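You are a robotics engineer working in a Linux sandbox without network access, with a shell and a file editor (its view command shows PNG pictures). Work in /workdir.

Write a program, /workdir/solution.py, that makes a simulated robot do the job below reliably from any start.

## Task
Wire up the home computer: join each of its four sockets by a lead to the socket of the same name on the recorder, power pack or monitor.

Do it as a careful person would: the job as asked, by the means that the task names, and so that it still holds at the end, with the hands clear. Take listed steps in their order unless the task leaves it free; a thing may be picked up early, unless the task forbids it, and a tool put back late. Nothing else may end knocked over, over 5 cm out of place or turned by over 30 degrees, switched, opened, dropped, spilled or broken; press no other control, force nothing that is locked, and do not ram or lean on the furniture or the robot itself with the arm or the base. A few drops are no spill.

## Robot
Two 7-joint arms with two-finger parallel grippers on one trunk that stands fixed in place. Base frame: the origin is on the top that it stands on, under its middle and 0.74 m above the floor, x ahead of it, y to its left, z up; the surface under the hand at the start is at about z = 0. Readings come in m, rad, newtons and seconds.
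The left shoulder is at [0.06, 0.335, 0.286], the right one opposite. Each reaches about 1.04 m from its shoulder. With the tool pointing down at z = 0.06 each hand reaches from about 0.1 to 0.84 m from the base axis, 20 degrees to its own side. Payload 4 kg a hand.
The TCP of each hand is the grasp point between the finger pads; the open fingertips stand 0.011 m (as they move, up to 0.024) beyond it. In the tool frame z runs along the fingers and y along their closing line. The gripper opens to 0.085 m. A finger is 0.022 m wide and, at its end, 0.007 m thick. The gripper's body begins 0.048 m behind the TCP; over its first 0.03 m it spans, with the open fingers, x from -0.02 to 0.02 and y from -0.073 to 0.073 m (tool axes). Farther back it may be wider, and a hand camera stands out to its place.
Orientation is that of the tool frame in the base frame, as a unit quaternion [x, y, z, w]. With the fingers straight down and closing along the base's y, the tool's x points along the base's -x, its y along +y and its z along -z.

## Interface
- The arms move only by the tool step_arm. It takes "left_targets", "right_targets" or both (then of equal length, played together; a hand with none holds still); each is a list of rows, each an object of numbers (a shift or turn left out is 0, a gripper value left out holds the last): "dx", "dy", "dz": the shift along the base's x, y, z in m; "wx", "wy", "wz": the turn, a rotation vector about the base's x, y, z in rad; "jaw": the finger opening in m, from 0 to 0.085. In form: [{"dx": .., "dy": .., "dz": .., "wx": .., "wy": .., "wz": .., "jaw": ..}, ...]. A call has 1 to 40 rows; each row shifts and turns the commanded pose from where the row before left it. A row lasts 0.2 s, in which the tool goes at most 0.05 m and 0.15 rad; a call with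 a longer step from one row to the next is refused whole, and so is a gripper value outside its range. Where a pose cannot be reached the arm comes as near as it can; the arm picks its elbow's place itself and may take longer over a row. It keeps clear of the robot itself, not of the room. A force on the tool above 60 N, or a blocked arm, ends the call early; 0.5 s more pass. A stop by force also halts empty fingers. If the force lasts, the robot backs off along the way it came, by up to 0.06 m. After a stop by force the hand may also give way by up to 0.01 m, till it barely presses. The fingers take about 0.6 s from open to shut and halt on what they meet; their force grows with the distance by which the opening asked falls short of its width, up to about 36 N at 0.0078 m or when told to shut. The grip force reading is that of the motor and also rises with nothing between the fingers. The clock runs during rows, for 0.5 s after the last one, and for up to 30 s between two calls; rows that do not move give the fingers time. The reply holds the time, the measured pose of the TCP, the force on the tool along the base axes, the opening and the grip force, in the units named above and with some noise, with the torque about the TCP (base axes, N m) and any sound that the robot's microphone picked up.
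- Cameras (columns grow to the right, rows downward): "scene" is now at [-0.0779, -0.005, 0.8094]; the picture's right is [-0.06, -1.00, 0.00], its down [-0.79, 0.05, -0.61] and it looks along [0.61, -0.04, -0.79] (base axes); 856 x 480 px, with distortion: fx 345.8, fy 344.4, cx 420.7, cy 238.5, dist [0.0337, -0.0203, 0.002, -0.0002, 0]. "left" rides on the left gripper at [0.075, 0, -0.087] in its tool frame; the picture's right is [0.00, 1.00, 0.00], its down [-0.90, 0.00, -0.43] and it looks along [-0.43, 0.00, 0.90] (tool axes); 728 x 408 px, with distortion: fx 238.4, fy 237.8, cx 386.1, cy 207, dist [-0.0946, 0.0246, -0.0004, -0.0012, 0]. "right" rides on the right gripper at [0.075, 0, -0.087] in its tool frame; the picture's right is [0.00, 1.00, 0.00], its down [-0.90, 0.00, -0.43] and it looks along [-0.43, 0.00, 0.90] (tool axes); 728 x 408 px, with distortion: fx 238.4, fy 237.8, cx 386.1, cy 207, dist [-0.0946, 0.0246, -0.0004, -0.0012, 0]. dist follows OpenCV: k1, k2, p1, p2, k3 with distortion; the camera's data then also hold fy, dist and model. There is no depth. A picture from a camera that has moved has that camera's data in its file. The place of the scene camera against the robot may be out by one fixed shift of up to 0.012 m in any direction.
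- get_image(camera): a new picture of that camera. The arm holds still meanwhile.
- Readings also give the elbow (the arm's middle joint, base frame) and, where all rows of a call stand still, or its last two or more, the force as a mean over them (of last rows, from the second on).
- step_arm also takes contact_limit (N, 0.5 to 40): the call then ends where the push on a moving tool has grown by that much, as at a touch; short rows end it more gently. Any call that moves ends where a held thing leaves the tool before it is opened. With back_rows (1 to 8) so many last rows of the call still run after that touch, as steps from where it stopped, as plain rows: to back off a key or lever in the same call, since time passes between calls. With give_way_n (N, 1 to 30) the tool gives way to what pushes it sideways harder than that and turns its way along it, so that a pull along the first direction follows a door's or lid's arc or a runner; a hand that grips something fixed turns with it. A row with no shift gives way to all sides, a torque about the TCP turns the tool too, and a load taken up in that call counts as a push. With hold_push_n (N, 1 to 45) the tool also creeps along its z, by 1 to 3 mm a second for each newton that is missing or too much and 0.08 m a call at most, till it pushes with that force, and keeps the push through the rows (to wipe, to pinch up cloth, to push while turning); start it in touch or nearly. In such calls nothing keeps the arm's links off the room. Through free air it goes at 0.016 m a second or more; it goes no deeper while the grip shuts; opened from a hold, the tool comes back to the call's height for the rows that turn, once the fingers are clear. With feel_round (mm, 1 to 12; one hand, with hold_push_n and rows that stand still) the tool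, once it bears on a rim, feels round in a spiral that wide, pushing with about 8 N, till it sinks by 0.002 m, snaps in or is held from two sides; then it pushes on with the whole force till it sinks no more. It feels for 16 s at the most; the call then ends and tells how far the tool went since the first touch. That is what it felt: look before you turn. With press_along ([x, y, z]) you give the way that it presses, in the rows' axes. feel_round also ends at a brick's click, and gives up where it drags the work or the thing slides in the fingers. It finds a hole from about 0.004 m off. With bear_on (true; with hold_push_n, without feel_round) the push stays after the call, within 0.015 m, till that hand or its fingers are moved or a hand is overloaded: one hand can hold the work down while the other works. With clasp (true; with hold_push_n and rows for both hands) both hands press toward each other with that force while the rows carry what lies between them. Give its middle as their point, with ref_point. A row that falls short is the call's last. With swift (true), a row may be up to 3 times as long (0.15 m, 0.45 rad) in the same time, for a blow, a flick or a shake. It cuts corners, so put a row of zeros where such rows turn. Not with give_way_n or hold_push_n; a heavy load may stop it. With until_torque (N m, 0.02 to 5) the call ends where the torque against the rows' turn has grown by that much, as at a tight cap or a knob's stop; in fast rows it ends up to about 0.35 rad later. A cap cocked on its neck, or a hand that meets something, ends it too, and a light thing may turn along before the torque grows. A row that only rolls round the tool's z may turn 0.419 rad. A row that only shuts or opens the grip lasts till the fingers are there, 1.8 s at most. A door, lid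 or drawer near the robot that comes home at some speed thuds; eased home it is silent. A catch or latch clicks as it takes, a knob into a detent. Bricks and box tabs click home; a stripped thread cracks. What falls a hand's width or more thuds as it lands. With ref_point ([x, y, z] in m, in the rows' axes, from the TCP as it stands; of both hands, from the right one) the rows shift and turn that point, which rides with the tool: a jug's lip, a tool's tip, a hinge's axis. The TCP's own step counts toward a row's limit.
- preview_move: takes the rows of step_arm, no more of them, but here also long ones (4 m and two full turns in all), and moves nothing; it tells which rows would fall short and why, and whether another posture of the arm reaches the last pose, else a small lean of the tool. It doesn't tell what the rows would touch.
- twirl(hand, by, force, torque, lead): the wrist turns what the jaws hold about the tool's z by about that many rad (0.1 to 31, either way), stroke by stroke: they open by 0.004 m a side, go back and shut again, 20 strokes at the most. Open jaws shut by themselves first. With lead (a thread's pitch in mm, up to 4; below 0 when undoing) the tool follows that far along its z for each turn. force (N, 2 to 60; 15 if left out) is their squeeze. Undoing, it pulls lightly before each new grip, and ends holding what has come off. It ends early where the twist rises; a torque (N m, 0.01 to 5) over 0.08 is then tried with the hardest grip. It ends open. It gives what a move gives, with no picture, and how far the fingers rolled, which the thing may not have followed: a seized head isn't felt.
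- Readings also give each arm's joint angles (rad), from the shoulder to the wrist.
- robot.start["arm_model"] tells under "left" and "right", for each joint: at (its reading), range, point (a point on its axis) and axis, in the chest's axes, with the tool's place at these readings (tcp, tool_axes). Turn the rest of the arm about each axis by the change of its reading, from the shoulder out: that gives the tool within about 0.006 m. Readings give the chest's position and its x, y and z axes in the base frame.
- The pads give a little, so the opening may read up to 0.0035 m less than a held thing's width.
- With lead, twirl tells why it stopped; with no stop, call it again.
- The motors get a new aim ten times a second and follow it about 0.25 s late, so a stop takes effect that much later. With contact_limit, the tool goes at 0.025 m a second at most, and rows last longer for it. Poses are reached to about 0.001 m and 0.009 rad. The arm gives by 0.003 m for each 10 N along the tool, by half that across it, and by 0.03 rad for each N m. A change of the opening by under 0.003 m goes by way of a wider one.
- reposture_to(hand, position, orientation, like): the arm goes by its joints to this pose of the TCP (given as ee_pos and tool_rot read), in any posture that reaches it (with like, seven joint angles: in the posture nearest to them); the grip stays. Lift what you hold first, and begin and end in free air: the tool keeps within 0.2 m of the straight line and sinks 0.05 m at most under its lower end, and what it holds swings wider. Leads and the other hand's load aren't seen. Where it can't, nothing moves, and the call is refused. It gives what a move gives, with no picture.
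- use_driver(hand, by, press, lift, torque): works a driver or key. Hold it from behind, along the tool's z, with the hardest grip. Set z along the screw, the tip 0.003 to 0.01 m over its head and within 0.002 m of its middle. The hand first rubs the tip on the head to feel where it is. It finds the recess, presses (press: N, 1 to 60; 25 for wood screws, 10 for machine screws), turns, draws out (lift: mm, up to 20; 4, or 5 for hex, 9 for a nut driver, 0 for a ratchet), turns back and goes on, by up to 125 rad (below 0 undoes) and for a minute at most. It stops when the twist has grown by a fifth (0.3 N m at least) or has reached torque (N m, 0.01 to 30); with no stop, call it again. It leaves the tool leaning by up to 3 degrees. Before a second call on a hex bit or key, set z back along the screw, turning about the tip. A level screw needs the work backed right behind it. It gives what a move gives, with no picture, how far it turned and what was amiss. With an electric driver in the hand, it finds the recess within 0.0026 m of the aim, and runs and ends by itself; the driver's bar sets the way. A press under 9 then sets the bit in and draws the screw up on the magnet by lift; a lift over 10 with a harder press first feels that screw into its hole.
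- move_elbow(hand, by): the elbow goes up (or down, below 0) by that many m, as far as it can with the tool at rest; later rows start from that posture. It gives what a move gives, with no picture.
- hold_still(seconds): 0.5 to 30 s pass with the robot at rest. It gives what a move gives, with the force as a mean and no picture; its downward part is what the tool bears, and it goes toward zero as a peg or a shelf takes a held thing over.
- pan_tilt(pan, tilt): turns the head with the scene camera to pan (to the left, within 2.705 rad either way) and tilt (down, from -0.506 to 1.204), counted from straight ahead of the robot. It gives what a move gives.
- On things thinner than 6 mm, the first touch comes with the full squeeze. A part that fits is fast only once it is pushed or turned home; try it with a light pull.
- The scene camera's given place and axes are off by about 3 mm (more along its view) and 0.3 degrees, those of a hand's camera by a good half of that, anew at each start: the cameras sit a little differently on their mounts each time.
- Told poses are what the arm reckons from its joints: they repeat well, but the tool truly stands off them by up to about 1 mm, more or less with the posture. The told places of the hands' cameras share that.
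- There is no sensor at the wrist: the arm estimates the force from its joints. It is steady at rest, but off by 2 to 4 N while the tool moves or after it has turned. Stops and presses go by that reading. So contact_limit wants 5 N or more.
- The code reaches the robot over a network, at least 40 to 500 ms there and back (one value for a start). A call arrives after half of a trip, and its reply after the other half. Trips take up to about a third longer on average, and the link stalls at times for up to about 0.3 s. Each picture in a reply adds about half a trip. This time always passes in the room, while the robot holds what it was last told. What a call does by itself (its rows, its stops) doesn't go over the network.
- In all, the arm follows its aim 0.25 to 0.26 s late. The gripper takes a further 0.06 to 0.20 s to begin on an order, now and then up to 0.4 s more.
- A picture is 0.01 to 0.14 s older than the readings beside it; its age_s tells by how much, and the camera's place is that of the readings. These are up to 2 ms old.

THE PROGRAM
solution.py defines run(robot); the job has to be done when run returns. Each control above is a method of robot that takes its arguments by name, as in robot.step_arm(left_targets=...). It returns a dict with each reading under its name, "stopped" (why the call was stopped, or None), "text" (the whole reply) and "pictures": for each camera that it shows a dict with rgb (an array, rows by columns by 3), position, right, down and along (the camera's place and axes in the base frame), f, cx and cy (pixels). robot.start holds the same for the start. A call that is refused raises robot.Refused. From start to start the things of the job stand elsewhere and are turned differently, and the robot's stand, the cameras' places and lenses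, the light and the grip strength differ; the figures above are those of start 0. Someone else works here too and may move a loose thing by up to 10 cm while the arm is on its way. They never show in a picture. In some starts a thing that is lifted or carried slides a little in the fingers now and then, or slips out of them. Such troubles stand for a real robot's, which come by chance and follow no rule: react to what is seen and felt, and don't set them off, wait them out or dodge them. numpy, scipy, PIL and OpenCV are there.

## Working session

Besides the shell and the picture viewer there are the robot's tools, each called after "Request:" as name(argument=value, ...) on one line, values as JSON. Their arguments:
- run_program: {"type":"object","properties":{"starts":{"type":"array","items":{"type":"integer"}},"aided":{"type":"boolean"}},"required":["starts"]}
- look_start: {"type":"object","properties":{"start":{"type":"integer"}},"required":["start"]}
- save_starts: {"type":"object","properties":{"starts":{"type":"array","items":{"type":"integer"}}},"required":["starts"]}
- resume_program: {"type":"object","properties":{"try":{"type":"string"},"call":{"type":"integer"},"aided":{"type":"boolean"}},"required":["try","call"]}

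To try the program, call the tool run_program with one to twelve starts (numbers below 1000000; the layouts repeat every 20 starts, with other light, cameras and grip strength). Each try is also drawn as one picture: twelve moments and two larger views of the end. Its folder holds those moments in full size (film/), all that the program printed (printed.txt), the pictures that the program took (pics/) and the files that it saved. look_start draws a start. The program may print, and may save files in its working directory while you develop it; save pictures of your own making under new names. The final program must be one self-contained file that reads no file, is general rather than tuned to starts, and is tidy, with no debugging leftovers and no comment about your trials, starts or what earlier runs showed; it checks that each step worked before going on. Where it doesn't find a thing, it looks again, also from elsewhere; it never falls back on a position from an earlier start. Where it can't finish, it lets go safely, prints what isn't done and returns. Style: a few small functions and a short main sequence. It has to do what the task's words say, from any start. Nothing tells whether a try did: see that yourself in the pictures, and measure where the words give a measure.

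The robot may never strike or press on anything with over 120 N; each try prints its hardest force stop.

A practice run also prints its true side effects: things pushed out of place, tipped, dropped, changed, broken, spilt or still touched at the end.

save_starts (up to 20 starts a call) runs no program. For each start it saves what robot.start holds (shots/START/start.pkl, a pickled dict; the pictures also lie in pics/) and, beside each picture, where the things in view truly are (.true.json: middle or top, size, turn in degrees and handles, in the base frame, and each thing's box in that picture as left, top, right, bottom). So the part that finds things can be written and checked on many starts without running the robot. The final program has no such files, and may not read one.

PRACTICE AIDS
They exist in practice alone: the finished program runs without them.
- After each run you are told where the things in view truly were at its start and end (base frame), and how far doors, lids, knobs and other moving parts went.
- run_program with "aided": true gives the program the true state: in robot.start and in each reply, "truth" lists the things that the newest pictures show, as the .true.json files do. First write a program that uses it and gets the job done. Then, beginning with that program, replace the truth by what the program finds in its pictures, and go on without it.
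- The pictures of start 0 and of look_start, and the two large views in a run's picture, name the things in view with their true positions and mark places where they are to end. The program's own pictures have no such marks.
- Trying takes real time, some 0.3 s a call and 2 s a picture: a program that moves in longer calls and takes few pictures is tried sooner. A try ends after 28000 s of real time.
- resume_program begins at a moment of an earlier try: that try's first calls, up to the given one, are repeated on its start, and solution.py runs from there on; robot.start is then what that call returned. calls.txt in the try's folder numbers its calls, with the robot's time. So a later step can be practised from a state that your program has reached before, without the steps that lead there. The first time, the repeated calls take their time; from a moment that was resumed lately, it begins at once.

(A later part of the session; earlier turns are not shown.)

Request:
run_program(starts=[53,68,51,66], aided=true)

```text
start 53: the program ran to its end; ended at 707 s after 416 calls; force stops 0; side effects: none; picture: runs/031_start53/film.png
truly, at the start (base frame, m): white lead middle [0.615, -0.24, 0.003]; white plug middle [0.491, -0.124, 0.006], turned 89.0 degrees; white plug middle [0.488, -0.363, 0.006], turned 94.0 degrees; grey lead middle [0.618, -0.26, 0.003]; grey plug middle [0.535, -0.184, 0.006], turned 83.0 degrees; grey plug middle [0.519, -0.313, 0.006], turned 84.0 degrees; blue lead middle [0.617, 0.134, 0.002]; blue plug middle [0.485, 0.043, 0.006], turned 73.0 degrees; blue plug middle [0.556, 0.282, 0.006], turned 73.0 degrees; yellow lead middle [0.648, 0.15, 0.0]; yellow plug middle [0.485, -0.024, 0.006], turned 81.0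 degrees; yellow plug middle [0.546, 0.366, 0.006], turned 81.0 degrees; power pack middle [0.356, 0.169, 0.031], turned 92.0 degrees; test monitor middle [0.307, 0.341, 0.095], turned 83.0 degrees; power resistor middle [0.448, -0.515, 0.115], turned 98.0 degrees; home computer middle [0.31, -0.044, 0.032], turned 88.0 degrees
truly, at the end (base frame, m): white lead middle [0.543, -0.209, 0.012]; white plug middle [0.419, -0.083, 0.032], turned 90.0 degrees; white plug middle [0.421, -0.328, 0.032], turned 91.0 degrees; grey lead middle [0.512, -0.206, 0.019]; grey plug middle [0.421, -0.143, 0.032], turned 90.0 degrees; grey plug middle [0.42, -0.268, 0.032], turned 91.0 degrees; blue lead middle [0.55, 0.084, 0.014]; blue plug middle [0.421, 0.006, 0.032], turned 88.0 degrees; blue plug middle [0.46, 0.173, 0.032], turned 93.0 degrees; yellow lead middle [0.58, 0.171, 0.011]; yellow plug middle [0.421, 0.067, 0.033], turned 90.0 degrees; yellow plug middle [0.432, 0.325, 0.032], turned 83.0 degrees; power resistor middle [0.448, -0.515, 0.115], turned 98.0 degrees; test monitor middle [0.306, 0.341, 0.095], turned 83.0 degrees; fuse middle [0.45, -0.585, 0.113], turned -175.0 degrees; data recorder middle [0.295, -0.3, 0.033], turned 91.0 degrees
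Looking again: the plug has not gone home in the POWER socket.
Looking again: the plug has not gone home in the VIDEO socket.
All four leads are plugged in.

start 68: the program ran to its end; ended at 822 s after 428 calls; force stops 0; side effects: none; picture: runs/031_start68/film.png
truly, at the start (base frame, m): white lead middle [0.666, -0.255, 0.004]; white plug middle [0.524, -0.157, 0.006], turned 99.0 degrees; white plug middle [0.561, -0.393, 0.006], turned 99.0 degrees; grey lead middle [0.681, -0.221, 0.003]; grey plug middle [0.568, -0.217, 0.006], turned 124.0 degrees; grey plug middle [0.64, -0.325, 0.006], turned 123.0 degrees; blue lead middle [0.729, 0.042, -0.004]; blue plug middle [0.605, -0.075, 0.006], turned 88.0 degrees; blue plug middle [0.655, 0.175, 0.006], turned 85.0 degrees; yellow lead middle [0.679, 0.115, 0.002]; yellow plug middle [0.59, -0.109, 0.006], turned 105.0 degrees; yellow plug middle [0.518, 0.28, 0.006], turned 102.0 degrees; power resistor middle [0.498, -0.565, 0.115], turned 98.0 degrees; data recorder middle [0.358, -0.349, 0.033], turned 91.0 degrees; power pack middle [0.345, 0.115, 0.031], turned 90.0 degrees; fuse middle [0.5, -0.635, 0.113], turned -175.0 degrees
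truly, at the end (base frame, m): white lead middle [0.596, -0.263, 0.012]; white plug middle [0.469, -0.147, 0.032], turned 90.0 degrees; white plug middle [0.471, -0.378, 0.032], turned 91.0 degrees; grey lead middle [0.562, -0.262, 0.018]; grey plug middle [0.47, -0.207, 0.032], turned 90.0 degrees; grey plug middle [0.47, -0.318, 0.032], turned 91.0 degrees; blue lead middle [0.584, 0.032, 0.016]; blue plug middle [0.471, -0.058, 0.032], turned 90.0 degrees; blue plug middle [0.471, 0.115, 0.032], turned 90.0 degrees; yellow lead middle [0.604, 0.125, 0.011]; yellow plug middle [0.471, 0.002, 0.032], turned 90.0 degrees; yellow plug middle [0.476, 0.286, 0.032], turned 87.0 degrees; test monitor middle [0.35, 0.293, 0.095], turned 87.0 degrees; power resistor middle [0.498, -0.565, 0.115], turned 98.0 degrees; data recorder middle [0.346, -0.351, 0.033], turned 91.0 degrees; fume fan plug middle [0.292, -0.582, 0.143], turned 90.0 degrees
Looking again: the plug has not gone home in the POWER socket.
Looking again: the plug has not gone home in the MIC socket.
All four leads are plugged in.

start 51: the program ran to its end; ended at 749 s after 452 calls; force stops 0; side effects: none; picture: runs/031_start51/film.png
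truly, at the start (base frame, m): white lead middle [0.614, -0.221, 0.003]; white plug middle [0.459, -0.139, 0.006], turned 106.0 degrees; white plug middle [0.526, -0.369, 0.006], turned 108.0 degrees; grey lead middle [0.632, -0.191, 0.003]; grey plug middle [0.573, -0.098, 0.006], turned 69.0 degrees; grey plug middle [0.519, -0.216, 0.006], turned 71.0 degrees; blue lead middle [0.601, 0.138, 0.002]; blue plug middle [0.471, 0.025, 0.006], turned 88.0 degrees; blue plug middle [0.529, 0.26, 0.006], turned 92.0 degrees; yellow lead middle [0.639, 0.153, 0.001]; yellow plug middle [0.478, -0.022, 0.006], turned 86.0 degrees; yellow plug middle [0.516, 0.371, 0.006], turned 75.0 degrees; power pack middle [0.311, 0.164, 0.031], turned 92.0 degrees; test monitor middle [0.306, 0.34, 0.095], turned 89.0 degrees; power resistor middle [0.448, -0.515, 0.115], turned 98.0 degrees; home computer middle [0.295, -0.052, 0.032], turned 90.0 degrees
truly, at the end (base frame, m): white lead middle [0.532, -0.207, 0.013]; white plug middle [0.419, -0.097, 0.032], turned 90.0 degrees; white plug middle [0.419, -0.327, 0.032], turned 90.0 degrees; grey lead middle [0.511, -0.218, 0.017]; grey plug middle [0.419, -0.157, 0.032], turned 90.0 degrees; grey plug middle [0.419, -0.267, 0.032], turned 90.0 degrees; blue lead middle [0.532, 0.078, 0.015]; blue plug middle [0.421, -0.007, 0.032], turned 90.0 degrees; blue plug middle [0.421, 0.159, 0.032], turned 91.0 degrees; yellow lead middle [0.58, 0.177, 0.01]; yellow plug middle [0.421, 0.053, 0.032], turned 90.0 degrees; yellow plug middle [0.433, 0.337, 0.032], turned 88.0 degrees; power resistor middle [0.448, -0.515, 0.115], turned 98.0 degrees; test monitor middle [0.306, 0.34, 0.095], turned 89.0 degrees; fuse middle [0.45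, -0.585, 0.113], turned -175.0 degrees; data recorder middle [0.294, -0.297, 0.033], turned 90.0 degrees
Looking again: the plug has not gone home in the POWER socket.
Looking again: no plug is seen for the open sockets.
All four leads are plugged in.

start 66: the program ran to its end; ended at 692 s after 423 calls; force stops 0; side effects: none; picture: runs/031_start66/film.png
truly, at the start (base frame, m): white lead middle [0.632, -0.352, 0.002]; white plug middle [0.551, -0.199, 0.006], turned 72.0 degrees; white plug middle [0.476, -0.427, 0.006], turned 72.0 degrees; grey lead middle [0.568, -0.272, 0.003]; grey plug middle [0.475, -0.205, 0.006], turned 91.0 degrees; grey plug middle [0.477, -0.335, 0.006], turned 91.0 degrees; blue lead middle [0.575, 0.116, 0.002]; blue plug middle [0.465, -0.001, 0.006], turned 86.0 degrees; blue plug middle [0.484, 0.248, 0.006], turned 86.0 degrees; yellow lead middle [0.661, 0.086, -0.01]; yellow plug middle [0.503, -0.094, 0.006], turned 86.0 degrees; yellow plug middle [0.551, 0.295, 0.006], turned 83.0 degrees; power pack middle [0.295, 0.115, 0.031], turned 90.0 degrees; test monitor middle [0.295, 0.273, 0.095], turned 90.0 degrees; data recorder middle [0.295, -0.348, 0.033], turned 90.0 degrees; home computer middle [0.308, -0.106, 0.032], turned 91.0 degrees
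truly, at the end (base frame, m): white lead middle [0.546, -0.267, 0.012]; white plug middle [0.424, -0.149, 0.032], turned 91.0 degrees; white plug middle [0.419, -0.377, 0.032], turned 90.0 degrees; grey lead middle [0.513, -0.267, 0.018]; grey plug middle [0.424, -0.209, 0.032], turned 92.0 degrees; grey plug middle [0.419, -0.317, 0.032], turned 90.0 degrees; blue lead middle [0.533, 0.03, 0.014]; blue plug middle [0.423, -0.059, 0.033], turned 91.0 degrees; blue plug middle [0.421, 0.115, 0.032], turned 90.0 degrees; yellow lead middle [0.575, 0.122, 0.011]; yellow plug middle [0.422, 0.0, 0.032], turned 89.0 degrees; yellow plug middle [0.422, 0.273, 0.032], turned 90.0 degrees; test monitor middle [0.295, 0.273, 0.095], turned 90.0 degrees; power resistor middle [0.448, -0.565, 0.115], turned 98.0 degrees; data recorder middle [0.294, -0.347, 0.033], turned 90.0 degrees; fuse middle [0.45, -0.635, 0.113], turned -175.0 degrees
Looking again: the plug has not gone home in the MIC socket.
Looking again: the plug has not gone home in the POWER socket.
All four leads are plugged in.
```

```bash
cd /workdir; ls runs | tail -20; grep -E "## with_tilt|SETB" runs/031_*/out.txt
```

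```text
025_start5209
026_start5200
026_start5209
027_start73410
027_start73411
027_start73412
027_start73413
027_start73414
027_start73415
027_start73416
027_start73417
027_start73418
027_start73419
028_start73410
029_start73410
030_start73410
031_start51
031_start53
031_start66
031_start68
runs/031_start51/out.txt:## with_tilt Plug(EAR [ 0.526 -0.367] yaw=18 tilt=0.0 fit=0.95 crowd=0.000 clear=True pale=0.283)
runs/031_start51/out.txt:## with_tilt Plug(POWER [0.5265 0.259 ] yaw=3 tilt=0.0 fit=0.94 crowd=0.002 clear=True)
runs/031_start51/out.txt:SETBACK in push_home the plug has not gone home in the POWER socket
runs/031_start51/out.txt:## with_tilt Plug(MIC [ 0.52   -0.2145] yaw=-20 tilt=0.0 fit=0.95 crowd=0.000 clear=True pale=0.067)
runs/031_start51/out.txt:## with_tilt Plug(POWER [0.526  0.2605] yaw=2 tilt=0.0 fit=0.93 crowd=0.001 clear=True)
runs/031_start51/out.txt:## with_tilt Plug(EAR [ 0.451  -0.1365] yaw=14 tilt=0.0 fit=0.97 crowd=0.001 clear=True pale=0.383)
runs/031_start51/out.txt:## with_tilt Plug(MIC [ 0.596  -0.0835] yaw=-59 tilt=0.0 fit=0.95 crowd=0.000 clear=True pale=0.080)
runs/031_start51/out.txt:## with_tilt Plug(VIDEO [ 0.475 -0.022] yaw=-4 tilt=0.0 fit=0.95 crowd=0.007 clear=True)
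runs/031_start51/out.txt:## with_tilt Plug(POWER [0.4725 0.087 ] yaw=-39 tilt=0.0 fit=0.95 crowd=0.000 clear=True)
runs/031_start51/out.txt:SETBACK in next_job no plug is seen for the open sockets
runs/031_start51/out.txt:## with_tilt Plug(VIDEO [0.5135 0.3715] yaw=-14 tilt=0.0 fit=0.95 crowd=0.001 clear=True)
runs/031_start53/out.txt:## with_tilt Plug(POWER [0.5549 0.2834] yaw=-16 tilt=3.6 fit=0.95 crowd=0.000 clear=True)
runs/031_start53/out.txt:SETBACK in push_home the plug has not gone home in the POWER socket
runs/031_start53/out.txt:## with_tilt Plug(MIC [ 0.5215 -0.3134] yaw=-6 tilt=0.0 fit=0.86 crowd=0.000 clear=True pale=-0.004)
runs/031_start53/out.txt:## with_tilt Plug(MIC [ 0.53   -0.1699] yaw=-18 tilt=0.0 fit=0.93 crowd=0.000 clear=True pale=0.055)
runs/031_start53/out.txt:## with_tilt Plug(EAR [ 0.489  -0.3629] yaw=4 tilt=0.0 fit=0.95 crowd=0.000 clear=True pale=0.288)
runs/031_start53/out.txt:## with_tilt Plug(POWER [0.5569 0.2844] yaw=-15 tilt=3.6 fit=0.95 crowd=0.000 clear=True)
runs/031_start53/out.txt:## with_tilt Plug(EAR [ 0.4925 -0.1239] yaw=2 tilt=0.0 fit=0.94 crowd=0.000 clear=True pale=0.282)
runs/031_start53/out.txt:## with_tilt Plug(VIDEO [0.5445 0.367 ] yaw=-10 tilt=0.0 fit=0.93 crowd=0.002 clear=True)
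runs/031_start53/out.txt:## with_tilt Plug(POWER [0.4835 0.04  ] yaw=-31 tilt=0.0 fit=0.95 crowd=0.000 clear=True)
runs/031_start53/out.txt:## with_tilt Plug(VIDEO [ 0.502  -0.0369] yaw=-8 tilt=0.0 fit=0.94 crowd=0.003 clear=True)
runs/031_start53/out.txt:SETBACK in push_home the plug has not gone home in the VIDEO socket
runs/031_start53/out.txt:## with_tilt Plug(VIDEO [ 0.5014 -0.0371] yaw=-7 tilt=3.4 fit=0.93 crowd=0.003 clear=True)
runs/031_start66/out.txt:## with_tilt Plug(EAR [ 0.4783 -0.4277] yaw=-18 tilt=0.0 fit=0.95 crowd=0.000 clear=True pale=0.297)
runs/031_start66/out.txt:## with_tilt Plug(MIC [ 0.4788 -0.3357] yaw=1 tilt=0.0 fit=0.89 crowd=0.000 clear=True pale=0.102)
runs/031_start66/out.txt:SETBACK in push_home the plug has not gone home in the MIC socket
runs/031_start66/out.txt:## with_tilt Plug(EAR [ 0.5605 -0.1745] yaw=-16 tilt=0.0 fit=0.96 crowd=0.000 clear=True pale=0.312)
runs/031_start66/out.txt:## with_tilt Plug(POWER [0.481  0.2495] yaw=-5 tilt=0.0 fit=0.95 crowd=0.001 clear=True)
runs/031_start66/out.txt:SETBACK in push_home the plug has not gone home in the POWER socket
runs/031_start66/out.txt:## with_tilt Plug(POWER [0.482  0.2515] yaw=-5 tilt=0.0 fit=0.96 crowd=0.000 clear=True)
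runs/031_start66/out.txt:## with_tilt Plug(VIDEO [0.549 0.296] yaw=-7 tilt=0.0 fit=0.94 crowd=0.000 clear=True)
runs/031_start66/out.txt:## with_tilt Plug(MIC [ 0.4785 -0.3355] yaw=-1 tilt=0.0 fit=0.87 crowd=0.000 clear=True pale=0.088)
runs/031_start66/out.txt:## with_tilt Plug(MIC [ 0.4765 -0.1995] yaw=-3 tilt=0.0 fit=0.93 crowd=0.000 clear=True pale=0.106)
runs/031_start66/out.txt:## with_tilt Plug(POWER [ 0.4634 -0.0122] yaw=-34 tilt=4.2 fit=0.96 crowd=0.001 clear=True)
runs/031_start66/out.txt:## with_tilt Plug(VIDEO [ 0.504 -0.095] yaw=-4 tilt=0.0 fit=0.94 crowd=0.001 clear=True)
runs/031_start68/out.txt:## with_tilt Plug(POWER [0.654  0.1755] yaw=-6 tilt=0.0 fit=0.90 crowd=0.000 clear=True)
runs/031_start68/out.txt:SETBACK in push_home the plug has not gone home in the POWER socket
runs/031_start68/out.txt:## with_tilt Plug(MIC [ 0.642 -0.327] yaw=33 tilt=0.0 fit=0.88 crowd=0.000 clear=True pale=0.071)
runs/031_start68/out.txt:## with_tilt Plug(POWER [0.655  0.1745] yaw=-3 tilt=0.0 fit=0.87 crowd=0.000 clear=True)
runs/031_start68/out.txt:## with_tilt Plug(EAR [ 0.564 -0.395] yaw=9 tilt=0.0 fit=0.91 crowd=0.000 clear=True pale=0.233)
runs/031_start68/out.txt:## with_tilt Plug(POWER [ 0.608 -0.078] yaw=-1 tilt=0.0 fit=0.93 crowd=0.004 clear=True)
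runs/031_start68/out.txt:## with_tilt Plug(MIC [ 0.5584 -0.2101] yaw=-10 tilt=3.4 fit=0.90 crowd=0.001 clear=True pale=0.060)
runs/031_start68/out.txt:SETBACK in push_home the plug has not gone home in the MIC socket
runs/031_start68/out.txt:## with_tilt Plug(MIC [ 0.558 -0.212] yaw=-12 tilt=0.0 fit=0.89 crowd=0.000 clear=True pale=0.060)
runs/031_start68/out.txt:## with_tilt Plug(VIDEO [0.5175 0.2795] yaw=14 tilt=0.0 fit=0.94 crowd=0.000 clear=True)
runs/031_start68/out.txt:## with_tilt Plug(EAR [ 0.527 -0.176] yaw=18 tilt=0.0 fit=0.96 crowd=0.000 clear=True pale=0.269)
runs/031_start68/out.txt:## with_tilt Plug(VIDEO [ 0.5329 -0.099 ] yaw=3 tilt=3.5 fit=0.93 crowd=0.002 clear=True)
```

```bash
cd /workdir; cat main.py
```

```text
"""Wires up the home computer: each lead joins the two sockets of one name.

The hand cameras find the sockets by their holes and printed names, and the plugs by colour and shape.
One plug at a time is gripped from above, lined up with its hole, pushed in till it snaps, and tried with a pull.
"""
from collections import namedtuple
from contextlib import suppress
from dataclasses import dataclass, replace

import cv2
import numpy as np
from scipy.spatial.transform import Rotation

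MM = 0.001
UP = np.array([0.0, 0.0, 1.0])
SOCKET_Z = 0.032    # the height of the sockets over the table
PLUG_Z = 0.006      # the height of a lying plug's axis
CARRY_Z = 0.074     # the height of a plug on its way, clear of the devices and of the other leads
GRIP_DEPTH = 0.020  # how far beyond the TCP the fingers hold a plug
NOSE = 0.017        # how far the body of a held plug reaches ahead of the TCP
NARROW, HALF_OPEN, OPEN = 0.022, 0.05, 0.085
POSTURE = [0.0, 0.5, 0.0, 1.4, 0.0, 1.3, 0.0]  # elbow up, every joint far from its ends
SWEEPS = [(0.54, (0.25, 0.05, -0.12, -0.30)), (0.58, (-0.36, -0.20, 0.12, 0.33))]  # lookouts behind the devices
ROUNDS, PATIENCE = 40, 8  # at most so many rounds of work, and so many setbacks in a row

# For each name: the hue of its lead, the length of the pin and the width of the print in mm.
# The plain leads are white (EAR, the long one) and grey (MIC).
Lead = namedtuple('Lead', 'hue pin print_width')
LEADS = {'MIC': Lead('plain', 0.014, 23), 'EAR': Lead('plain', 0.014, 26),
         'POWER': Lead('blue', 0.010, 43), 'VIDEO': Lead('yellow', 0.010, 38)}

# A plug from above, as patches (from and to along it, from and to at either side, in mm) with their weights:
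# the body and the cable are there, and nothing lies beside them or ahead of them.
PLUG_PATCHES = [((-16, 13), (2.5, 6), 0.7), ((16, 40), (0, 2), 0.3), ((-16, 13), (7, 11), -0.45),
                ((20, 40), (4.5, 8), -0.25), ((-26, -18), (3, 7), -0.25), ((-42, -34), (0, 4), -0.15)]
# Places along a plug and its widths there, in mm. Strong colours bleed in a picture and look a third wider.
PLUG_OUTLINE = [-34, -29, -22, -17, 15, 20, 32], [0.5, 3, 4, 13.5, 13.5, 8.5, 5.5]


@dataclass(eq=False)
class Socket:
    name: str
    at: np.ndarray
    yaw: float  # the way its face looks
    fit: float
    filled: bool = False


@dataclass(eq=False)
class Plug:
    hue: str
    at: np.ndarray  # the middle of its body
    yaw: float      # the way from its pin to its cable
    fit: float
    view: 'View'
    name: str = ''
    tilt: float = 0.0  # how far its pin points up


class Setback(Exception):
    """A step has not worked."""


# ---------------------------------------------------------------- geometry

def heading(yaw):
    return np.array([np.cos(yaw), np.sin(yaw), 0.0])


def across(yaw):
    return heading(yaw + np.pi / 2)


def facing(yaw, lean=0.0, roll=0.0):
    """Fingers down, closing across the yaw, with the camera on the yaw's side looking back."""
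    return Rotation.from_euler('ZYX', [yaw, lean, np.pi + roll])


def raised(point, z):
    return np.array([point[0], point[1], z])


def apart(a, b):
    return np.linalg.norm(a[:2] - b[:2])


def span(low, high, step=1.0):
    """Evenly spaced lengths in m, given in mm."""
    return np.arange(low, high + step / 2, step) * MM


def grid(origin, first, second, a, b):
    """The points origin + a * first + b * second, with a down the rows and b along them."""
    return origin + a[:, None, None] * first + b[None, :, None] * second


def level_grid(origin, yaw, a, b):
    return grid(origin, heading(yaw), across(yaw), a, b)


def ramp(values, low, high):
    return np.clip((values - low) / (high - low), 0, 1)


# ---------------------------------------------------------------- seeing

class View:
    """A picture with its camera, and its colours measured against the green of the table."""

    def __init__(self, picture):
        self.picture = picture
        self.eye = np.array(picture['position'], float)
        self.axes = np.array([picture[key] for key in ('right', 'down', 'along')], float)
        rgb = cv2.GaussianBlur(np.asarray(picture['rgb'], np.float32), (0, 0), 0.6)
        log = np.log(rgb + 4)
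        self.light = log.max(axis=2)
        tint = log[..., [0, 2]] - log[..., [1]]
        green = (tint[..., 0] < -0.08) & (tint[..., 1] < -0.05) & (rgb[..., 1] > 35)
        tint -= np.median(tint[green], axis=0) if green.any() else -0.2
        table = np.float32((np.abs(tint).max(axis=2) < 0.09) & green)
        drift = cv2.GaussianBlur(np.dstack([tint * table[..., None], table]), (0, 0), 20)
        red, blue = cv2.split(tint - drift[..., :2] / (drift[..., 2:] + 0.02))
        self.warmth = red - blue
        self.thing = ramp(np.hypot(red, blue), 0.11, 0.21)
        self.hues = {'yellow': ramp(-blue, 0.35, 0.65), 'blue': ramp(blue - red, 0.3, 0.6),
                     'plain': self.thing * ramp(red, 0, 0.05) * ramp(blue, -0.05, 0)}

    def pixels(self, points):
        local = (points - self.eye) @ self.axes.T
        x, y = (local[..., i] / np.maximum(local[..., 2], MM) for i in (0, 1))
        k1, k2, p1, p2, k3 = self.picture['dist']
        r2 = x * x + y * y
        gain = 1 + r2 * (k1 + r2 * (k2 + r2 * k3))
        u = self.picture['f'] * (x * gain + 2 * p1 * x * y + p2 * (r2 + 2 * x * x)) + self.picture['cx']
        v = self.picture['fy'] * (y * gain + 2 * p2 * x * y + p1 * (r2 + 2 * y * y)) + self.picture['cy']
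        return np.float32(np.clip([u, v], -10, 5000))

    def sample(self, image, points, unseen=0.0):
        """What one of this view's images holds where a grid of points is seen."""
        return cv2.remap(image, *self.pixels(points), cv2.INTER_LINEAR, borderValue=unseen)


def peaks(score, floor, reach):
    """The rows and columns of the local maxima over a floor, the best first."""
    top = (score >= cv2.dilate(score, np.ones((2 * reach + 1,) * 2, np.uint8))) & (score > floor)
    return sorted(map(tuple, np.argwhere(top)), key=lambda at: -score[at])


def find_holes(view, middle, deep, wide, step):
    """Dark holes in evenly lit upright rings at the sockets' height, the plainest first."""
    points = level_grid(raised(middle, SOCKET_Z), 0, span(-deep, deep, step), span(-wide, wide, step))

    def circle(radius, count):
        turns = np.arange(count) * 2 * np.pi / count
        return np.array([view.sample(view.light, points + radius * np.array([0, np.cos(turn), np.sin(turn)]))
                         for turn in turns])
    ring, hole = circle(5.7 * MM, 8), circle(1.2 * MM, 4).mean(axis=0)
    score = cv2.GaussianBlur(ring.mean(axis=0) - 2 * ring.std(axis=0) - hole, (0, 0), 0.7 / step) * (hole > 1)
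    return [points[at] for at in peaks(score, 0.18, int(8 / step))]


def lettering(name):
    """How a name is printed, at 1 mm a pixel."""
    ink, width = np.zeros((60, 300), np.uint8), LEADS[name].print_width
    cv2.putText(ink, name, (5, 50), cv2.FONT_HERSHEY_SIMPLEX, 2, 255, 6)
    x, y, w, h = cv2.boundingRect(ink)
    ink = cv2.resize(np.float32(ink[y:y + h, x:x + w]), (2 * width, 18), interpolation=cv2.INTER_AREA)
    ink = cv2.GaussianBlur(np.pad(ink, ((4, 4), (49 - width, 49 - width))), (0, 0), 2)
    return cv2.resize(ink, (49, 13), interpolation=cv2.INTER_AREA)


def find_names(view, middle, deep, wide, yaw):
    """Names printed dark or light on upright faces round a place, each as the socket that would lie under it."""
    places = level_grid(raised(middle, SOCKET_Z), yaw, span(-deep, deep), span(-wide - 24, wide + 24))
    heights = span(10, 22)[::-1]
    strips = view.sample(view.light, np.concatenate(places[:, None] + heights[:, None, None] * UP))
    for name in LEADS:
        fits = np.abs(cv2.matchTemplate(strips, lettering(name), cv2.TM_CCOEFF_NORMED)[::len(heights)])
        for row, column in peaks(fits, 0.75, 8):
            yield Socket(name, places[row, column + 24], yaw, fits[row, column])


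def find_sockets(view, middle, deep, wide):
    """The sockets round a place: names with a hole under them, or with a plug that stands out from there."""
    for yaw in np.radians(np.arange(-30, 31, 10)):
        for socket in find_names(view, middle, deep, wide, yaw):
            holes = find_holes(view, socket.at, 5, 3, 1.0)
            if holes:
                yield replace(socket, at=holes[0])
            elif shows_plugged(view, socket):
                yield replace(socket, filled=True)


def face_yaw(view, hole):
    """The way a face looks, from the run of the level edges above and below one of its sockets."""
    def sharpness(yaw):
        strip = view.sample(view.light, level_grid(hole, yaw, span(-55, 55, 0.5), span(-32, 32)))
        return np.sum(np.diff(strip.mean(axis=1)) ** 2)
    return max(np.radians(np.arange(-35, 35.1, 0.5)), key=sharpness)


def shows_plugged(view, socket):
    """Whether the tail of a plug stands out from a socket, at the socket's height."""
    tail = level_grid(socket.at, socket.yaw, span(30, 48), span(-15, 15))
    return view.sample(view.hues[LEADS[socket.name].hue], tail).max(axis=1).mean() > 0.7


def plug_pattern(yaw):
    """Weights that add up to 1 over a lone plug, at 1 mm a pixel."""
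    def within(values, low, high):
        return ramp(values, low - 0.5, low + 0.5) * ramp(values, high + 0.5, high - 0.5)
    x, y = np.mgrid[-42:43, -42:43]
    along, side = x * np.cos(yaw) + y * np.sin(yaw), np.abs(y * np.cos(yaw) - x * np.sin(yaw))
    patches = [(within(along, *long) * within(side, *wide), weight) for long, wide, weight in PLUG_PATCHES]
    return np.float32(sum(patch * weight / patch.sum() for patch, weight in patches))


def broad_things(view, points):
    """Where a grid of 1 mm shows things far wider than a lead: devices, fingers or the floor."""
    disc = cv2.getStructuringElement(cv2.MORPH_ELLIPSE, (31, 31))
    broad = cv2.morphologyEx(view.sample(view.thing, points, unseen=1.0), cv2.MORPH_OPEN, disc)
    return cv2.dilate(broad, np.ones((5, 5), np.uint8))


def find_plugs(view, hue, middle, deep, wide, yaws):
    """What looks like a lying plug of one hue round a place, the best fit first."""
    points = level_grid(raised(middle, PLUG_Z), 0, span(-deep - 42, deep + 42), span(-wide - 42, wide + 42))
    mask = view.sample(view.hues[hue], points) - (broad_things(view, points) if hue == 'plain' else 0)
    mask = np.maximum(mask, 0.5 * view.sample(view.hues['yellow'] + view.hues['blue'], points))
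    fits = np.array([cv2.matchTemplate(mask, plug_pattern(yaw), cv2.TM_CCORR) for yaw in yaws])
    fit, yaw, places = fits.max(axis=0), yaws[fits.argmax(axis=0)], points[42:-42, 42:-42]
    return [Plug(hue, places[at], yaw[at], fit[at], view) for at in peaks(fit, 0.45, 6)]


def paleness(plug):
    """About 0.27 for a white plug and 0.08 for a grey one: white is warmer and brighter, or it glares."""
    view = plug.view
    body = level_grid(plug.at, plug.yaw, span(-10, 10), span(-2, 2))
    around = level_grid(plug.at, plug.yaw, span(-20, 20, 2), span(-24, 24, 2))
    table = np.average(view.sample(view.light, around), weights=1.001 - view.sample(view.thing, around))
    warmth, light = (np.median(view.sample(image, body)) for image in (view.warmth, view.light))
    return warmth + 0.3 * (light - table) + 0.15 * ramp(np.exp(light), 214, 254)


def crowding(plug):
    """The share of the fingers' way round a plug that other things take up."""
    view, along, side = plug.view, span(-18, 22), span(-20, 20)
    points = level_grid(plug.at, plug.yaw, along, side)
    beside = np.abs(side) > np.interp(along, [16 * MM, 22 * MM], [8.5 * MM, 6.5 * MM])[:, None]
    on_top = sum(view.sample(view.hues[hue], points) for hue in ('yellow', 'blue') if hue != plug.hue)
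    return np.where(beside, view.sample(view.thing, points), on_top).mean()


def intrusion(plug, first, last):
    """The width of other leads in the fingers' way, for each mm along a plug, as a close view shows them."""
    points = level_grid(plug.at, plug.yaw, span(first - 30, last + 30), span(-49, 49))
    slender = (plug.view.sample(plug.view.thing, points) - broad_things(plug.view, points))[30:-30, 30:-30]
    outline = np.interp(np.arange(first, last + 1), *PLUG_OUTLINE) * (1 if plug.hue == 'plain' else 1.35)
    return (ramp(slender, 0.3, 0.9).sum(axis=1) - outline).clip(0)


def lies_clear(plug):
    return intrusion(plug, -36, 32).sum() < 35


def roomiest_hold(plug):
    """How far behind its middle a plug or its cable leaves most room for the fingers."""
    behind, taken = span(-14, 40), np.convolve(intrusion(plug, -27, 53), np.ones(27) / 27, 'valid')
    return behind[np.argmin(taken + 25 * np.abs(behind))]


def edge_roll(plug):
    """How far the hand has to lean to keep within the table's sides while it grips a plug."""
    sides = span(-90, 90)
    band = plug.view.sample(plug.view.thing, level_grid(plug.at, 0, span(0, 60), sides), unseen=1.0)
    table = sides[band.mean(axis=0) < 0.6]
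    if not table.size:
        return 0.0
    return float(np.clip((ramp(table[-1], 0.042, 0) - ramp(-table[0], 0.042, 0)) * 0.45, -0.35, 0.35))


def held_sideways(view, hue, middle, yaw):
    """How far to the side of a place the picture shows the plug in the fingers."""
    sides = span(-10, 10, 0.1)
    tail = view.sample(view.hues[hue], level_grid(middle, yaw, span(16, 27), sides))
    if tail.max(axis=1).mean() < 0.7:
        raise Setback('the plug is not seen in the fingers')
    fits = cv2.GaussianBlur(tail - 0.5, (0, 0), sigmaX=25, sigmaY=1)
    return np.median(sides[fits.argmax(axis=1)])


# ---------------------------------------------------------------- moving

class Arm:
    """One arm with its latest readings and the sounds heard in its moves."""

    def __init__(self, robot, side):
        self.robot, self.side, self.sign = robot, side, 1 if side == 'left' else -1
        self.reply, self.heard = robot.start, ''

    @property
    def at(self):
        return np.array(self.reply[self.side + '_ee_pos'], float)

    @property
    def turn(self):
        return Rotation.from_quat(self.reply[self.side + '_tool_rot'])

    @property
    def width(self):
        return self.reply[self.side + '_grip_width']

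    def look(self):
        return View(self.robot.get_image(camera=self.side)['pictures'][self.side])

    def heed(self, reply):
        self.reply = reply
        self.heard += ' '.join(line for line in reply['text'].splitlines() if 'heard' in line)
        if reply['stopped']:
            raise Setback(f"the {self.side} arm was stopped: {reply['stopped']}")

    def play(self, rows, **limits):
        for first in range(0, len(rows), 40):
            self.heed(self.robot.step_arm(**{self.side + '_targets': rows[first:first + 40]}, **limits))

    def shift(self, by, step=0.04):
        self.play(straight(by, np.zeros(3), step))

    def set_jaw(self, jaw):
        self.play([{'jaw': jaw}])

    def travel(self, *poses, step=0.04, jaw=None, **limits):
        """Goes through the poses in straight lines, and checks that it has got to the last."""
< truncated lines 334-405 >
...ocket.fit > 0.8 and len(namesakes) < 2 and all(apart(socket.at, s.at) > 0.07 for s in namesakes):
                sockets.append(socket)
        if len(sockets) == 2 * len(LEADS):
            return sockets
    raise Setback('not all sockets are seen')


def inspect(arm, socket):
    """Looks at a socket from close by, and brings its place and its state up to date."""
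    for aside in (0, 0.03, -0.03):
        place = raised(socket.at + 0.06 * heading(socket.yaw) + aside * across(socket.yaw), 0.10)
        arm.travel((place, facing(socket.yaw, 0.2)), jaw=OPEN)
        view = arm.look()
        seen = [other for other in find_sockets(view, socket.at, 24, 15) if other.name == socket.name]
        if seen:
            best = min(seen, key=lambda other: (other.filled, -other.fit))
            socket.at, socket.yaw, socket.filled = best.at, face_yaw(view, best.at), best.filled
            return
    raise Setback(f'the {socket.name} socket is not where it was')


def lies_free(plug, sockets):
    """Whether a plug lies behind the devices, and is not one that stands in a socket."""
    nearest = min(sockets, key=lambda socket: abs(socket.at[1] - plug.at[1]))
    out, aside = ((plug.at - nearest.at) @ way(nearest.yaw) for way in (heading, across))
    return out > (0.035 if nearest.filled and abs(aside) < 0.03 else 0.012 if abs(aside) < 0.04 else -0.03)


def loose_plugs(arms, sockets, corrections, aside):
    """The plugs on the table, named after their leads, as both hands see them from above."""
    seen, wanted = [], [socket.name for socket in sockets if not socket.filled]
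    row = sorted(sockets, key=lambda socket: -socket.at[1])
    halves = row[:len(row) // 2], row[len(row) // 2:]
    places = [np.median([socket.at for socket in half], axis=0) + [0.16, aside, 0] for half in halves]
    for arm, place in sorted(zip(arms, places), key=lambda pair: pair[0].at[2]):
        arm.travel(arm.risen(0.15), arm.in_reach(raised(place, 0.22), facing(0, 0.1)), jaw=OPEN)
        view = arm.look()
        for hue in {LEADS[name].hue for name in wanted}:
            seen += find_plugs(view, hue, place, 160, 260, np.radians(np.arange(-110, 111, 10)))
    plugs = []
    for plug in sorted(seen, key=lambda plug: 0.4 * abs(plug.at[1] - plug.view.eye[1]) - plug.fit):
        room = sum(LEADS[name].hue == plug.hue for name in wanted) - sum(other.hue == plug.hue for other in plugs)
        settled = plugs + [close for close in corrections if not close.name]
        if room and lies_free(plug, sockets) and not any(same(plug, other) for other in settled):
            plugs.append(plug)
    name_plugs(plugs, wanted, corrections)
    return plugs


def same(plug, other):
    return plug.hue == other.hue and apart(plug.at, other.at) < 0.012


def name_plugs(plugs, wanted, corrections):
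    """Gives each plug its lead's name. Where all plain ones are seen, the palest are the white ones."""
    plain = sorted((plug for plug in plugs if plug.hue == 'plain'), key=paleness)
    names = ['MIC'] * wanted.count('MIC') + ['EAR'] * wanted.count('EAR')
    if len(plain) < len(names) or any(plug.fit < 0.62 for plug in plain):
        names = ['EAR' if paleness(plug) > 0.155 else 'MIC' for plug in plain]
    for plug in plugs:
        from_afar = names[plain.index(plug)] if plug in plain else 'POWER' if plug.hue == 'blue' else 'VIDEO'
        plug.name = next((close.name for close in corrections[::-1] if same(plug, close)), from_afar)


# ---------------------------------------------------------------- planning

def in_lane(places, socket):
    """How much (0 to 1) places lie under the cable that a plug in this socket holds up."""
    out, aside = ((places - socket.at) @ way(socket.yaw) for way in (heading, across))
    return ramp(np.abs(aside), 0.036, 0.022) * ramp(out, 0.17, 0.13)


def pairings(plugs, sockets):
    """Each loose plug with its socket: the left end of a lead goes to the left socket."""
    for name in LEADS:
        ends = sorted((plug for plug in plugs if plug.name == name), key=lambda plug: plug.at[1])
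        free = sorted((s for s in sockets if s.name == name and not s.filled), key=lambda s: s.at[1])
        if len(ends) == len(free):
            yield from zip(ends, free)
        elif free:
            yield from ((plug, min(free, key=lambda s: apart(s.at, plug.at))) for plug in ends)


def next_job(plugs, sockets, tries):
    """The plug to take next, and its socket, or None where it is only to be laid out of another's way."""
    def blockers(plug, socket):
        return [other for other in plugs if other is not plug and in_lane(other.at, socket) > 0.4]

    def cost(pair):
        plug, socket = pair
        buries = sum(in_lane(other.at, socket) for other in plugs if other is not plug)
        return (12 * crowding(plug) + buries + 4 * max(0, 0.7 - plug.fit) + 0.3 * tries[plug.name]
                - 3 * abs(edge_roll(plug)) - 5 * plug.at[0] - abs(plug.at[1] - np.mean([s.at[1] for s in sockets])))
    pairs = list(pairings(plugs, sockets))
    if not pairs:
        raise Setback('no plug is seen for the open sockets')
    plug, socket = min(pairs, key=cost)
    in_the_way = [other for other in blockers(plug, socket) if tries[other.name] < 2 and crowding(other) < 0.1]
    return (in_the_way[0], None) if in_the_way else (plug, socket)


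def free_spot(plug, sockets):
    """A bare place near a plug, out from under the cables of the other sockets."""
    along, side = span(-110, 110, 2), span(-130, 130, 2)
    points = level_grid(plug.at, 0, along, side)
    behind, beside = ((points - plug.at) @ way(plug.yaw) for way in (heading, across))
    own = (behind > -0.036) & (behind < 0.07) & (np.abs(beside) < 0.01)
    clutter = plug.view.sample(plug.view.thing, points, unseen=1.0) * ~own
    cost = 6 * cv2.blur(clutter, (25, 35)) + 2 * cv2.blur(clutter, (51, 45))
    for socket in sockets:
        own_lane = socket.name == plug.name and not socket.filled
        out, aside = ((points - socket.at) @ way(socket.yaw) for way in (heading, across))
        near_face = ramp(out, 0.055, 0.04) * (np.abs(aside) < 0.07)
        cost = cost + 2 * near_face + (0 if own_lane else in_lane(points, socket))
    far = np.hypot(1.5 * along[:, None], side[None, :])
    cost = cost + 5 * far + 9 * ((far < 0.03) | (far > 0.085))
    return points[np.unravel_index(cost.argmin(), cost.shape)]


# ---------------------------------------------------------------- handling

def holding_at(place, yaw, roll=0.0, above=0.0, tilt=0.0):
    """The pose in which the fingers hold a plug whose middle is at a place, or stand that far above it."""
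    turn = facing(yaw, tilt, roll)
    return place + MM * heading(yaw) - (GRIP_DEPTH + 0.006 * abs(roll) + above) * turn.apply(UP), turn


def hover(arm, plug, roll):
    """Goes over a plug and gives it as it is seen from there: without a name, if there is none."""
    arm.travel(arm.risen(0.11), holding_at(plug.at, plug.yaw, roll, 0.06), jaw=HALF_OPEN)
    seen = find_plugs(arm.look(), plug.hue, plug.at, 16, 16, plug.yaw + np.radians(np.arange(-30, 31)))
    if not seen or seen[0].fit < 0.6:
        return replace(plug, name='')
    pale = paleness(seen[0])
    if plug.hue == 'plain' and lies_clear(seen[0]) and not 0.165 < pale < 0.205:
        return replace(seen[0], name='EAR' if pale > 0.185 else 'MIC')
    return replace(seen[0], name=plug.name)


def with_tilt(arm, plug):
    """Looks at a plug from the side as well. One that its cable holds tilted seems turned from there."""
    aside = np.copysign(0.1, 0.05 * arm.sign - plug.at[1]) * across(0)
    arm.shift(aside)
    seen = find_plugs(arm.look(), plug.hue, plug.at, 8, 8, plug.yaw + np.radians(np.arange(-15, 16)))
    arm.shift(-aside)
    if not seen or seen[0].fit < 0.6:
        return plug
    axis = np.cross(*(np.cross(heading(each.yaw), each.at - each.view.eye) for each in (plug, seen[0])))
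    tilt, sight = np.clip(-axis[2] / (axis @ heading(plug.yaw)), -0.2, 0.3), plug.view.eye - plug.at
    return replace(plug, at=plug.at + 0.015 * abs(tilt) * sight / sight[2], tilt=tilt) if abs(tilt) > 0.06 else plug


def grip(arm, plug, roll, behind):
    """Comes down with a narrow jaw, so far behind a plug's middle. Tells whether the fingers hold its body alone."""
    hold = plug.at + behind * heading(plug.yaw)
    arm.travel(holding_at(hold, plug.yaw, roll, 0.05, plug.tilt), jaw=NARROW)
    place, turn = holding_at(hold, plug.yaw, roll, 0, plug.tilt)
    arm.travel((place, turn), step=0.008)
    arm.set_jaw(0.0)
    if arm.width < 0.5 * MM:
        raise Setback(f'the fingers have missed the {plug.name} plug')
    return 0.009 < arm.width < 0.0126 and arm.at[2] - place[2] < 2.5 * MM


def let_go(arm, lift=0.06):
    arm.set_jaw(float(np.clip(arm.width + 0.008, NARROW, OPEN)))
    arm.shift(-lift * arm.turn.apply(UP), 0.015)


def lay_aside(arm, spot, yaw):
    """Draws the plug in the fingers to a spot and lets it go. Going back first slackens any cable between them."""
    (start, start_turn), (end, end_turn) = (arm.at, arm.turn), holding_at(spot, yaw)
    low, clear = 0.008 * UP, 0.018
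    arm.travel((start + low, start_turn), (end + low, end_turn), (end + MM * UP, end_turn), step=0.008)
    let_go(arm, clear)
    arm.travel((start + clear * UP, start_turn), (start + 0.06 * UP, start_turn), step=0.01)
    arm.rise(0.28)


def carry(arm, place, turn):
    """Takes the plug in the fingers up, over and down to a pose, and stops where it or its lead catches."""
    top = CARRY_Z + GRIP_DEPTH
    arm.travel((raised(arm.at, top), arm.turn), (raised(place, top), turn), (place, turn), contact_limit=12)
    if arm.width < 0.009:
        raise Setback('the plug has slipped out of the fingers')


def line_up(arm, socket, depth):
    """Brings the pin right before the hole, as the camera sees both through the gap between the fingers."""
    lead, normal, side = LEADS[socket.name], heading(socket.yaw), across(socket.yaw)
    for _ in range(3):
        view, middle = arm.look(), arm.at - depth * UP
        holes = find_holes(view, socket.at, 14, 9, 0.25)
        if not holes:
            raise Setback(f'the {socket.name} hole is not seen before the plug')
        off = (holes[0] - middle) @ side - held_sideways(view, lead.hue, middle, socket.yaw)
        correction = off * side + (SOCKET_Z - middle[2]) * UP
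        if abs(off) < 3 * MM:
            arm.shift(correction - ((middle - holes[0]) @ normal - NOSE - lead.pin - 0.006) * normal, 0.006)
            return
        arm.shift(correction)
    raise Setback(f'the plug does not line up with the {socket.name} hole')


def has_snapped(arm):
    """Whether a plug was heard snapping in, and not popping out since."""
    return arm.heard.rfind('snap') > arm.heard.rfind('pop')


def push_home(arm, socket):
    """Feels the pin into the hole, pushes briskly till it snaps, and tries it with a light pull."""
    normal = heading(socket.yaw)
    aim = arm.at @ normal

    def drive(to, step):
        nonlocal aim
        arm.shift((to - aim) * normal, step)
        aim = to
        return arm.at @ normal
    for _ in range(12):
        if drive(aim - 2.5 * MM, 1.3 * MM) - aim > 2.2 * MM:
            break
    touch = arm.at @ normal
    for _ in range(5):
        pushed = drive(arm.at @ normal - 14 * MM, 0.02)
        eased = drive(pushed, 0.004)
        if has_snapped(arm):
            drive(eased + 3 * MM, 1.5 * MM)
            drive(eased, 0.004)
        if has_snapped(arm):
            return
        if touch - eased > 0.024:  # the device is sliding away
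            break
    raise Setback(f'the plug has not gone home in the {socket.name} socket')


def plug_in(arm, plug, socket):
    """Takes the plug in the fingers to its socket, or back to where it lay."""
    pick_up, normal = (arm.at + 2 * MM * UP, arm.turn), heading(socket.yaw)
    depth = (plug.at[2] - arm.at[2]) / arm.turn.apply(UP)[2]
    before = socket.at + (NOSE + LEADS[socket.name].pin + 0.022) * normal + depth * UP
    try:
        carry(arm, before, facing(socket.yaw))
        line_up(arm, socket, depth)
        push_home(arm, socket)
    except Setback:
        if arm.width > 0.009:
            arm.shift(max(0, (before - arm.at) @ normal) * normal, 0.005)
            carry(arm, *pick_up)
        raise
    let_go(arm)
    inspect(arm, socket)
    if not socket.filled:
        raise Setback(f'the plug has not stayed in the {socket.name} socket')


def work(arms, sockets, tries, corrections, aside):
    """Looks over the table and puts in one plug, or lays one where the fingers can get at it."""
    plug, socket = next_job(loose_plugs(arms, sockets, corrections, aside), sockets, tries)
    arm = nearer_arm(arms, plug.at, (socket or plug).at)
    arm.heard = ''
    if socket:
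        inspect(arm, socket)
        if socket.filled:
            return
    tries[plug.name] += 1
    roll = edge_roll(plug)
    close = hover(arm, plug, roll)
    if close.name != plug.name:
        corrections.append(close)
        return
    corrections.clear()
    ready = socket and (lies_clear(close) or tries[plug.name] > 4 and roomiest_hold(close) == 0)
    if ready and tries[plug.name] % 2 == 0:
        close = with_tilt(arm, close)
    behind, yaw = 0 if ready else roomiest_hold(close), np.clip(close.yaw, -0.4, 0.4)
    if grip(arm, close, roll, behind) and ready:
        plug_in(arm, close, socket)
        tries[plug.name] = 0
    else:
        lay_aside(arm, free_spot(plug, sockets) + behind * heading(yaw), yaw)
    if 'pop' in arm.heard:
        raise Setback('a plug was heard coming out')


def recover(arms):
    """Frees the hands and brings them up into the working posture."""
    for arm in sorted(arms, key=lambda arm: arm.at[2]):
        if arm.width < 0.04:
            let_go(arm)
        arm.straighten_up()


def wired(sockets):
    return all(socket.filled for socket in sockets)


def run(robot):
    arms = [Arm(robot, 'left'), Arm(robot, 'right')]
    sockets, corrections, tries, setbacks, afresh = [], [], dict.fromkeys(LEADS, 0), 0, True
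    for _ in range(ROUNDS):
        aside = (0, 0.06, -0.06)[setbacks % 3]
        try:
            if afresh or wired(sockets):
                recover(arms)
                sockets, afresh = survey(arms, aside), False
            if wired(sockets):
                recover(arms)
                print('All four leads are plugged in.')
                return
            work(arms, sockets, tries, corrections, aside)
            setbacks = 0
        except (Setback, robot.Refused) as why:
            print(f'Looking again: {why}.')
            corrections, setbacks, afresh = [], setbacks + 1, True
            if setbacks == PATIENCE:
                break
    with suppress(Setback, robot.Refused):
        recover(arms)
    unjoined = [name for name in LEADS if sum(s.filled for s in sockets if s.name == name) < 2]
    print('Not joined: ' + ', '.join(unjoined) if unjoined else 'The last check is not done.')
```

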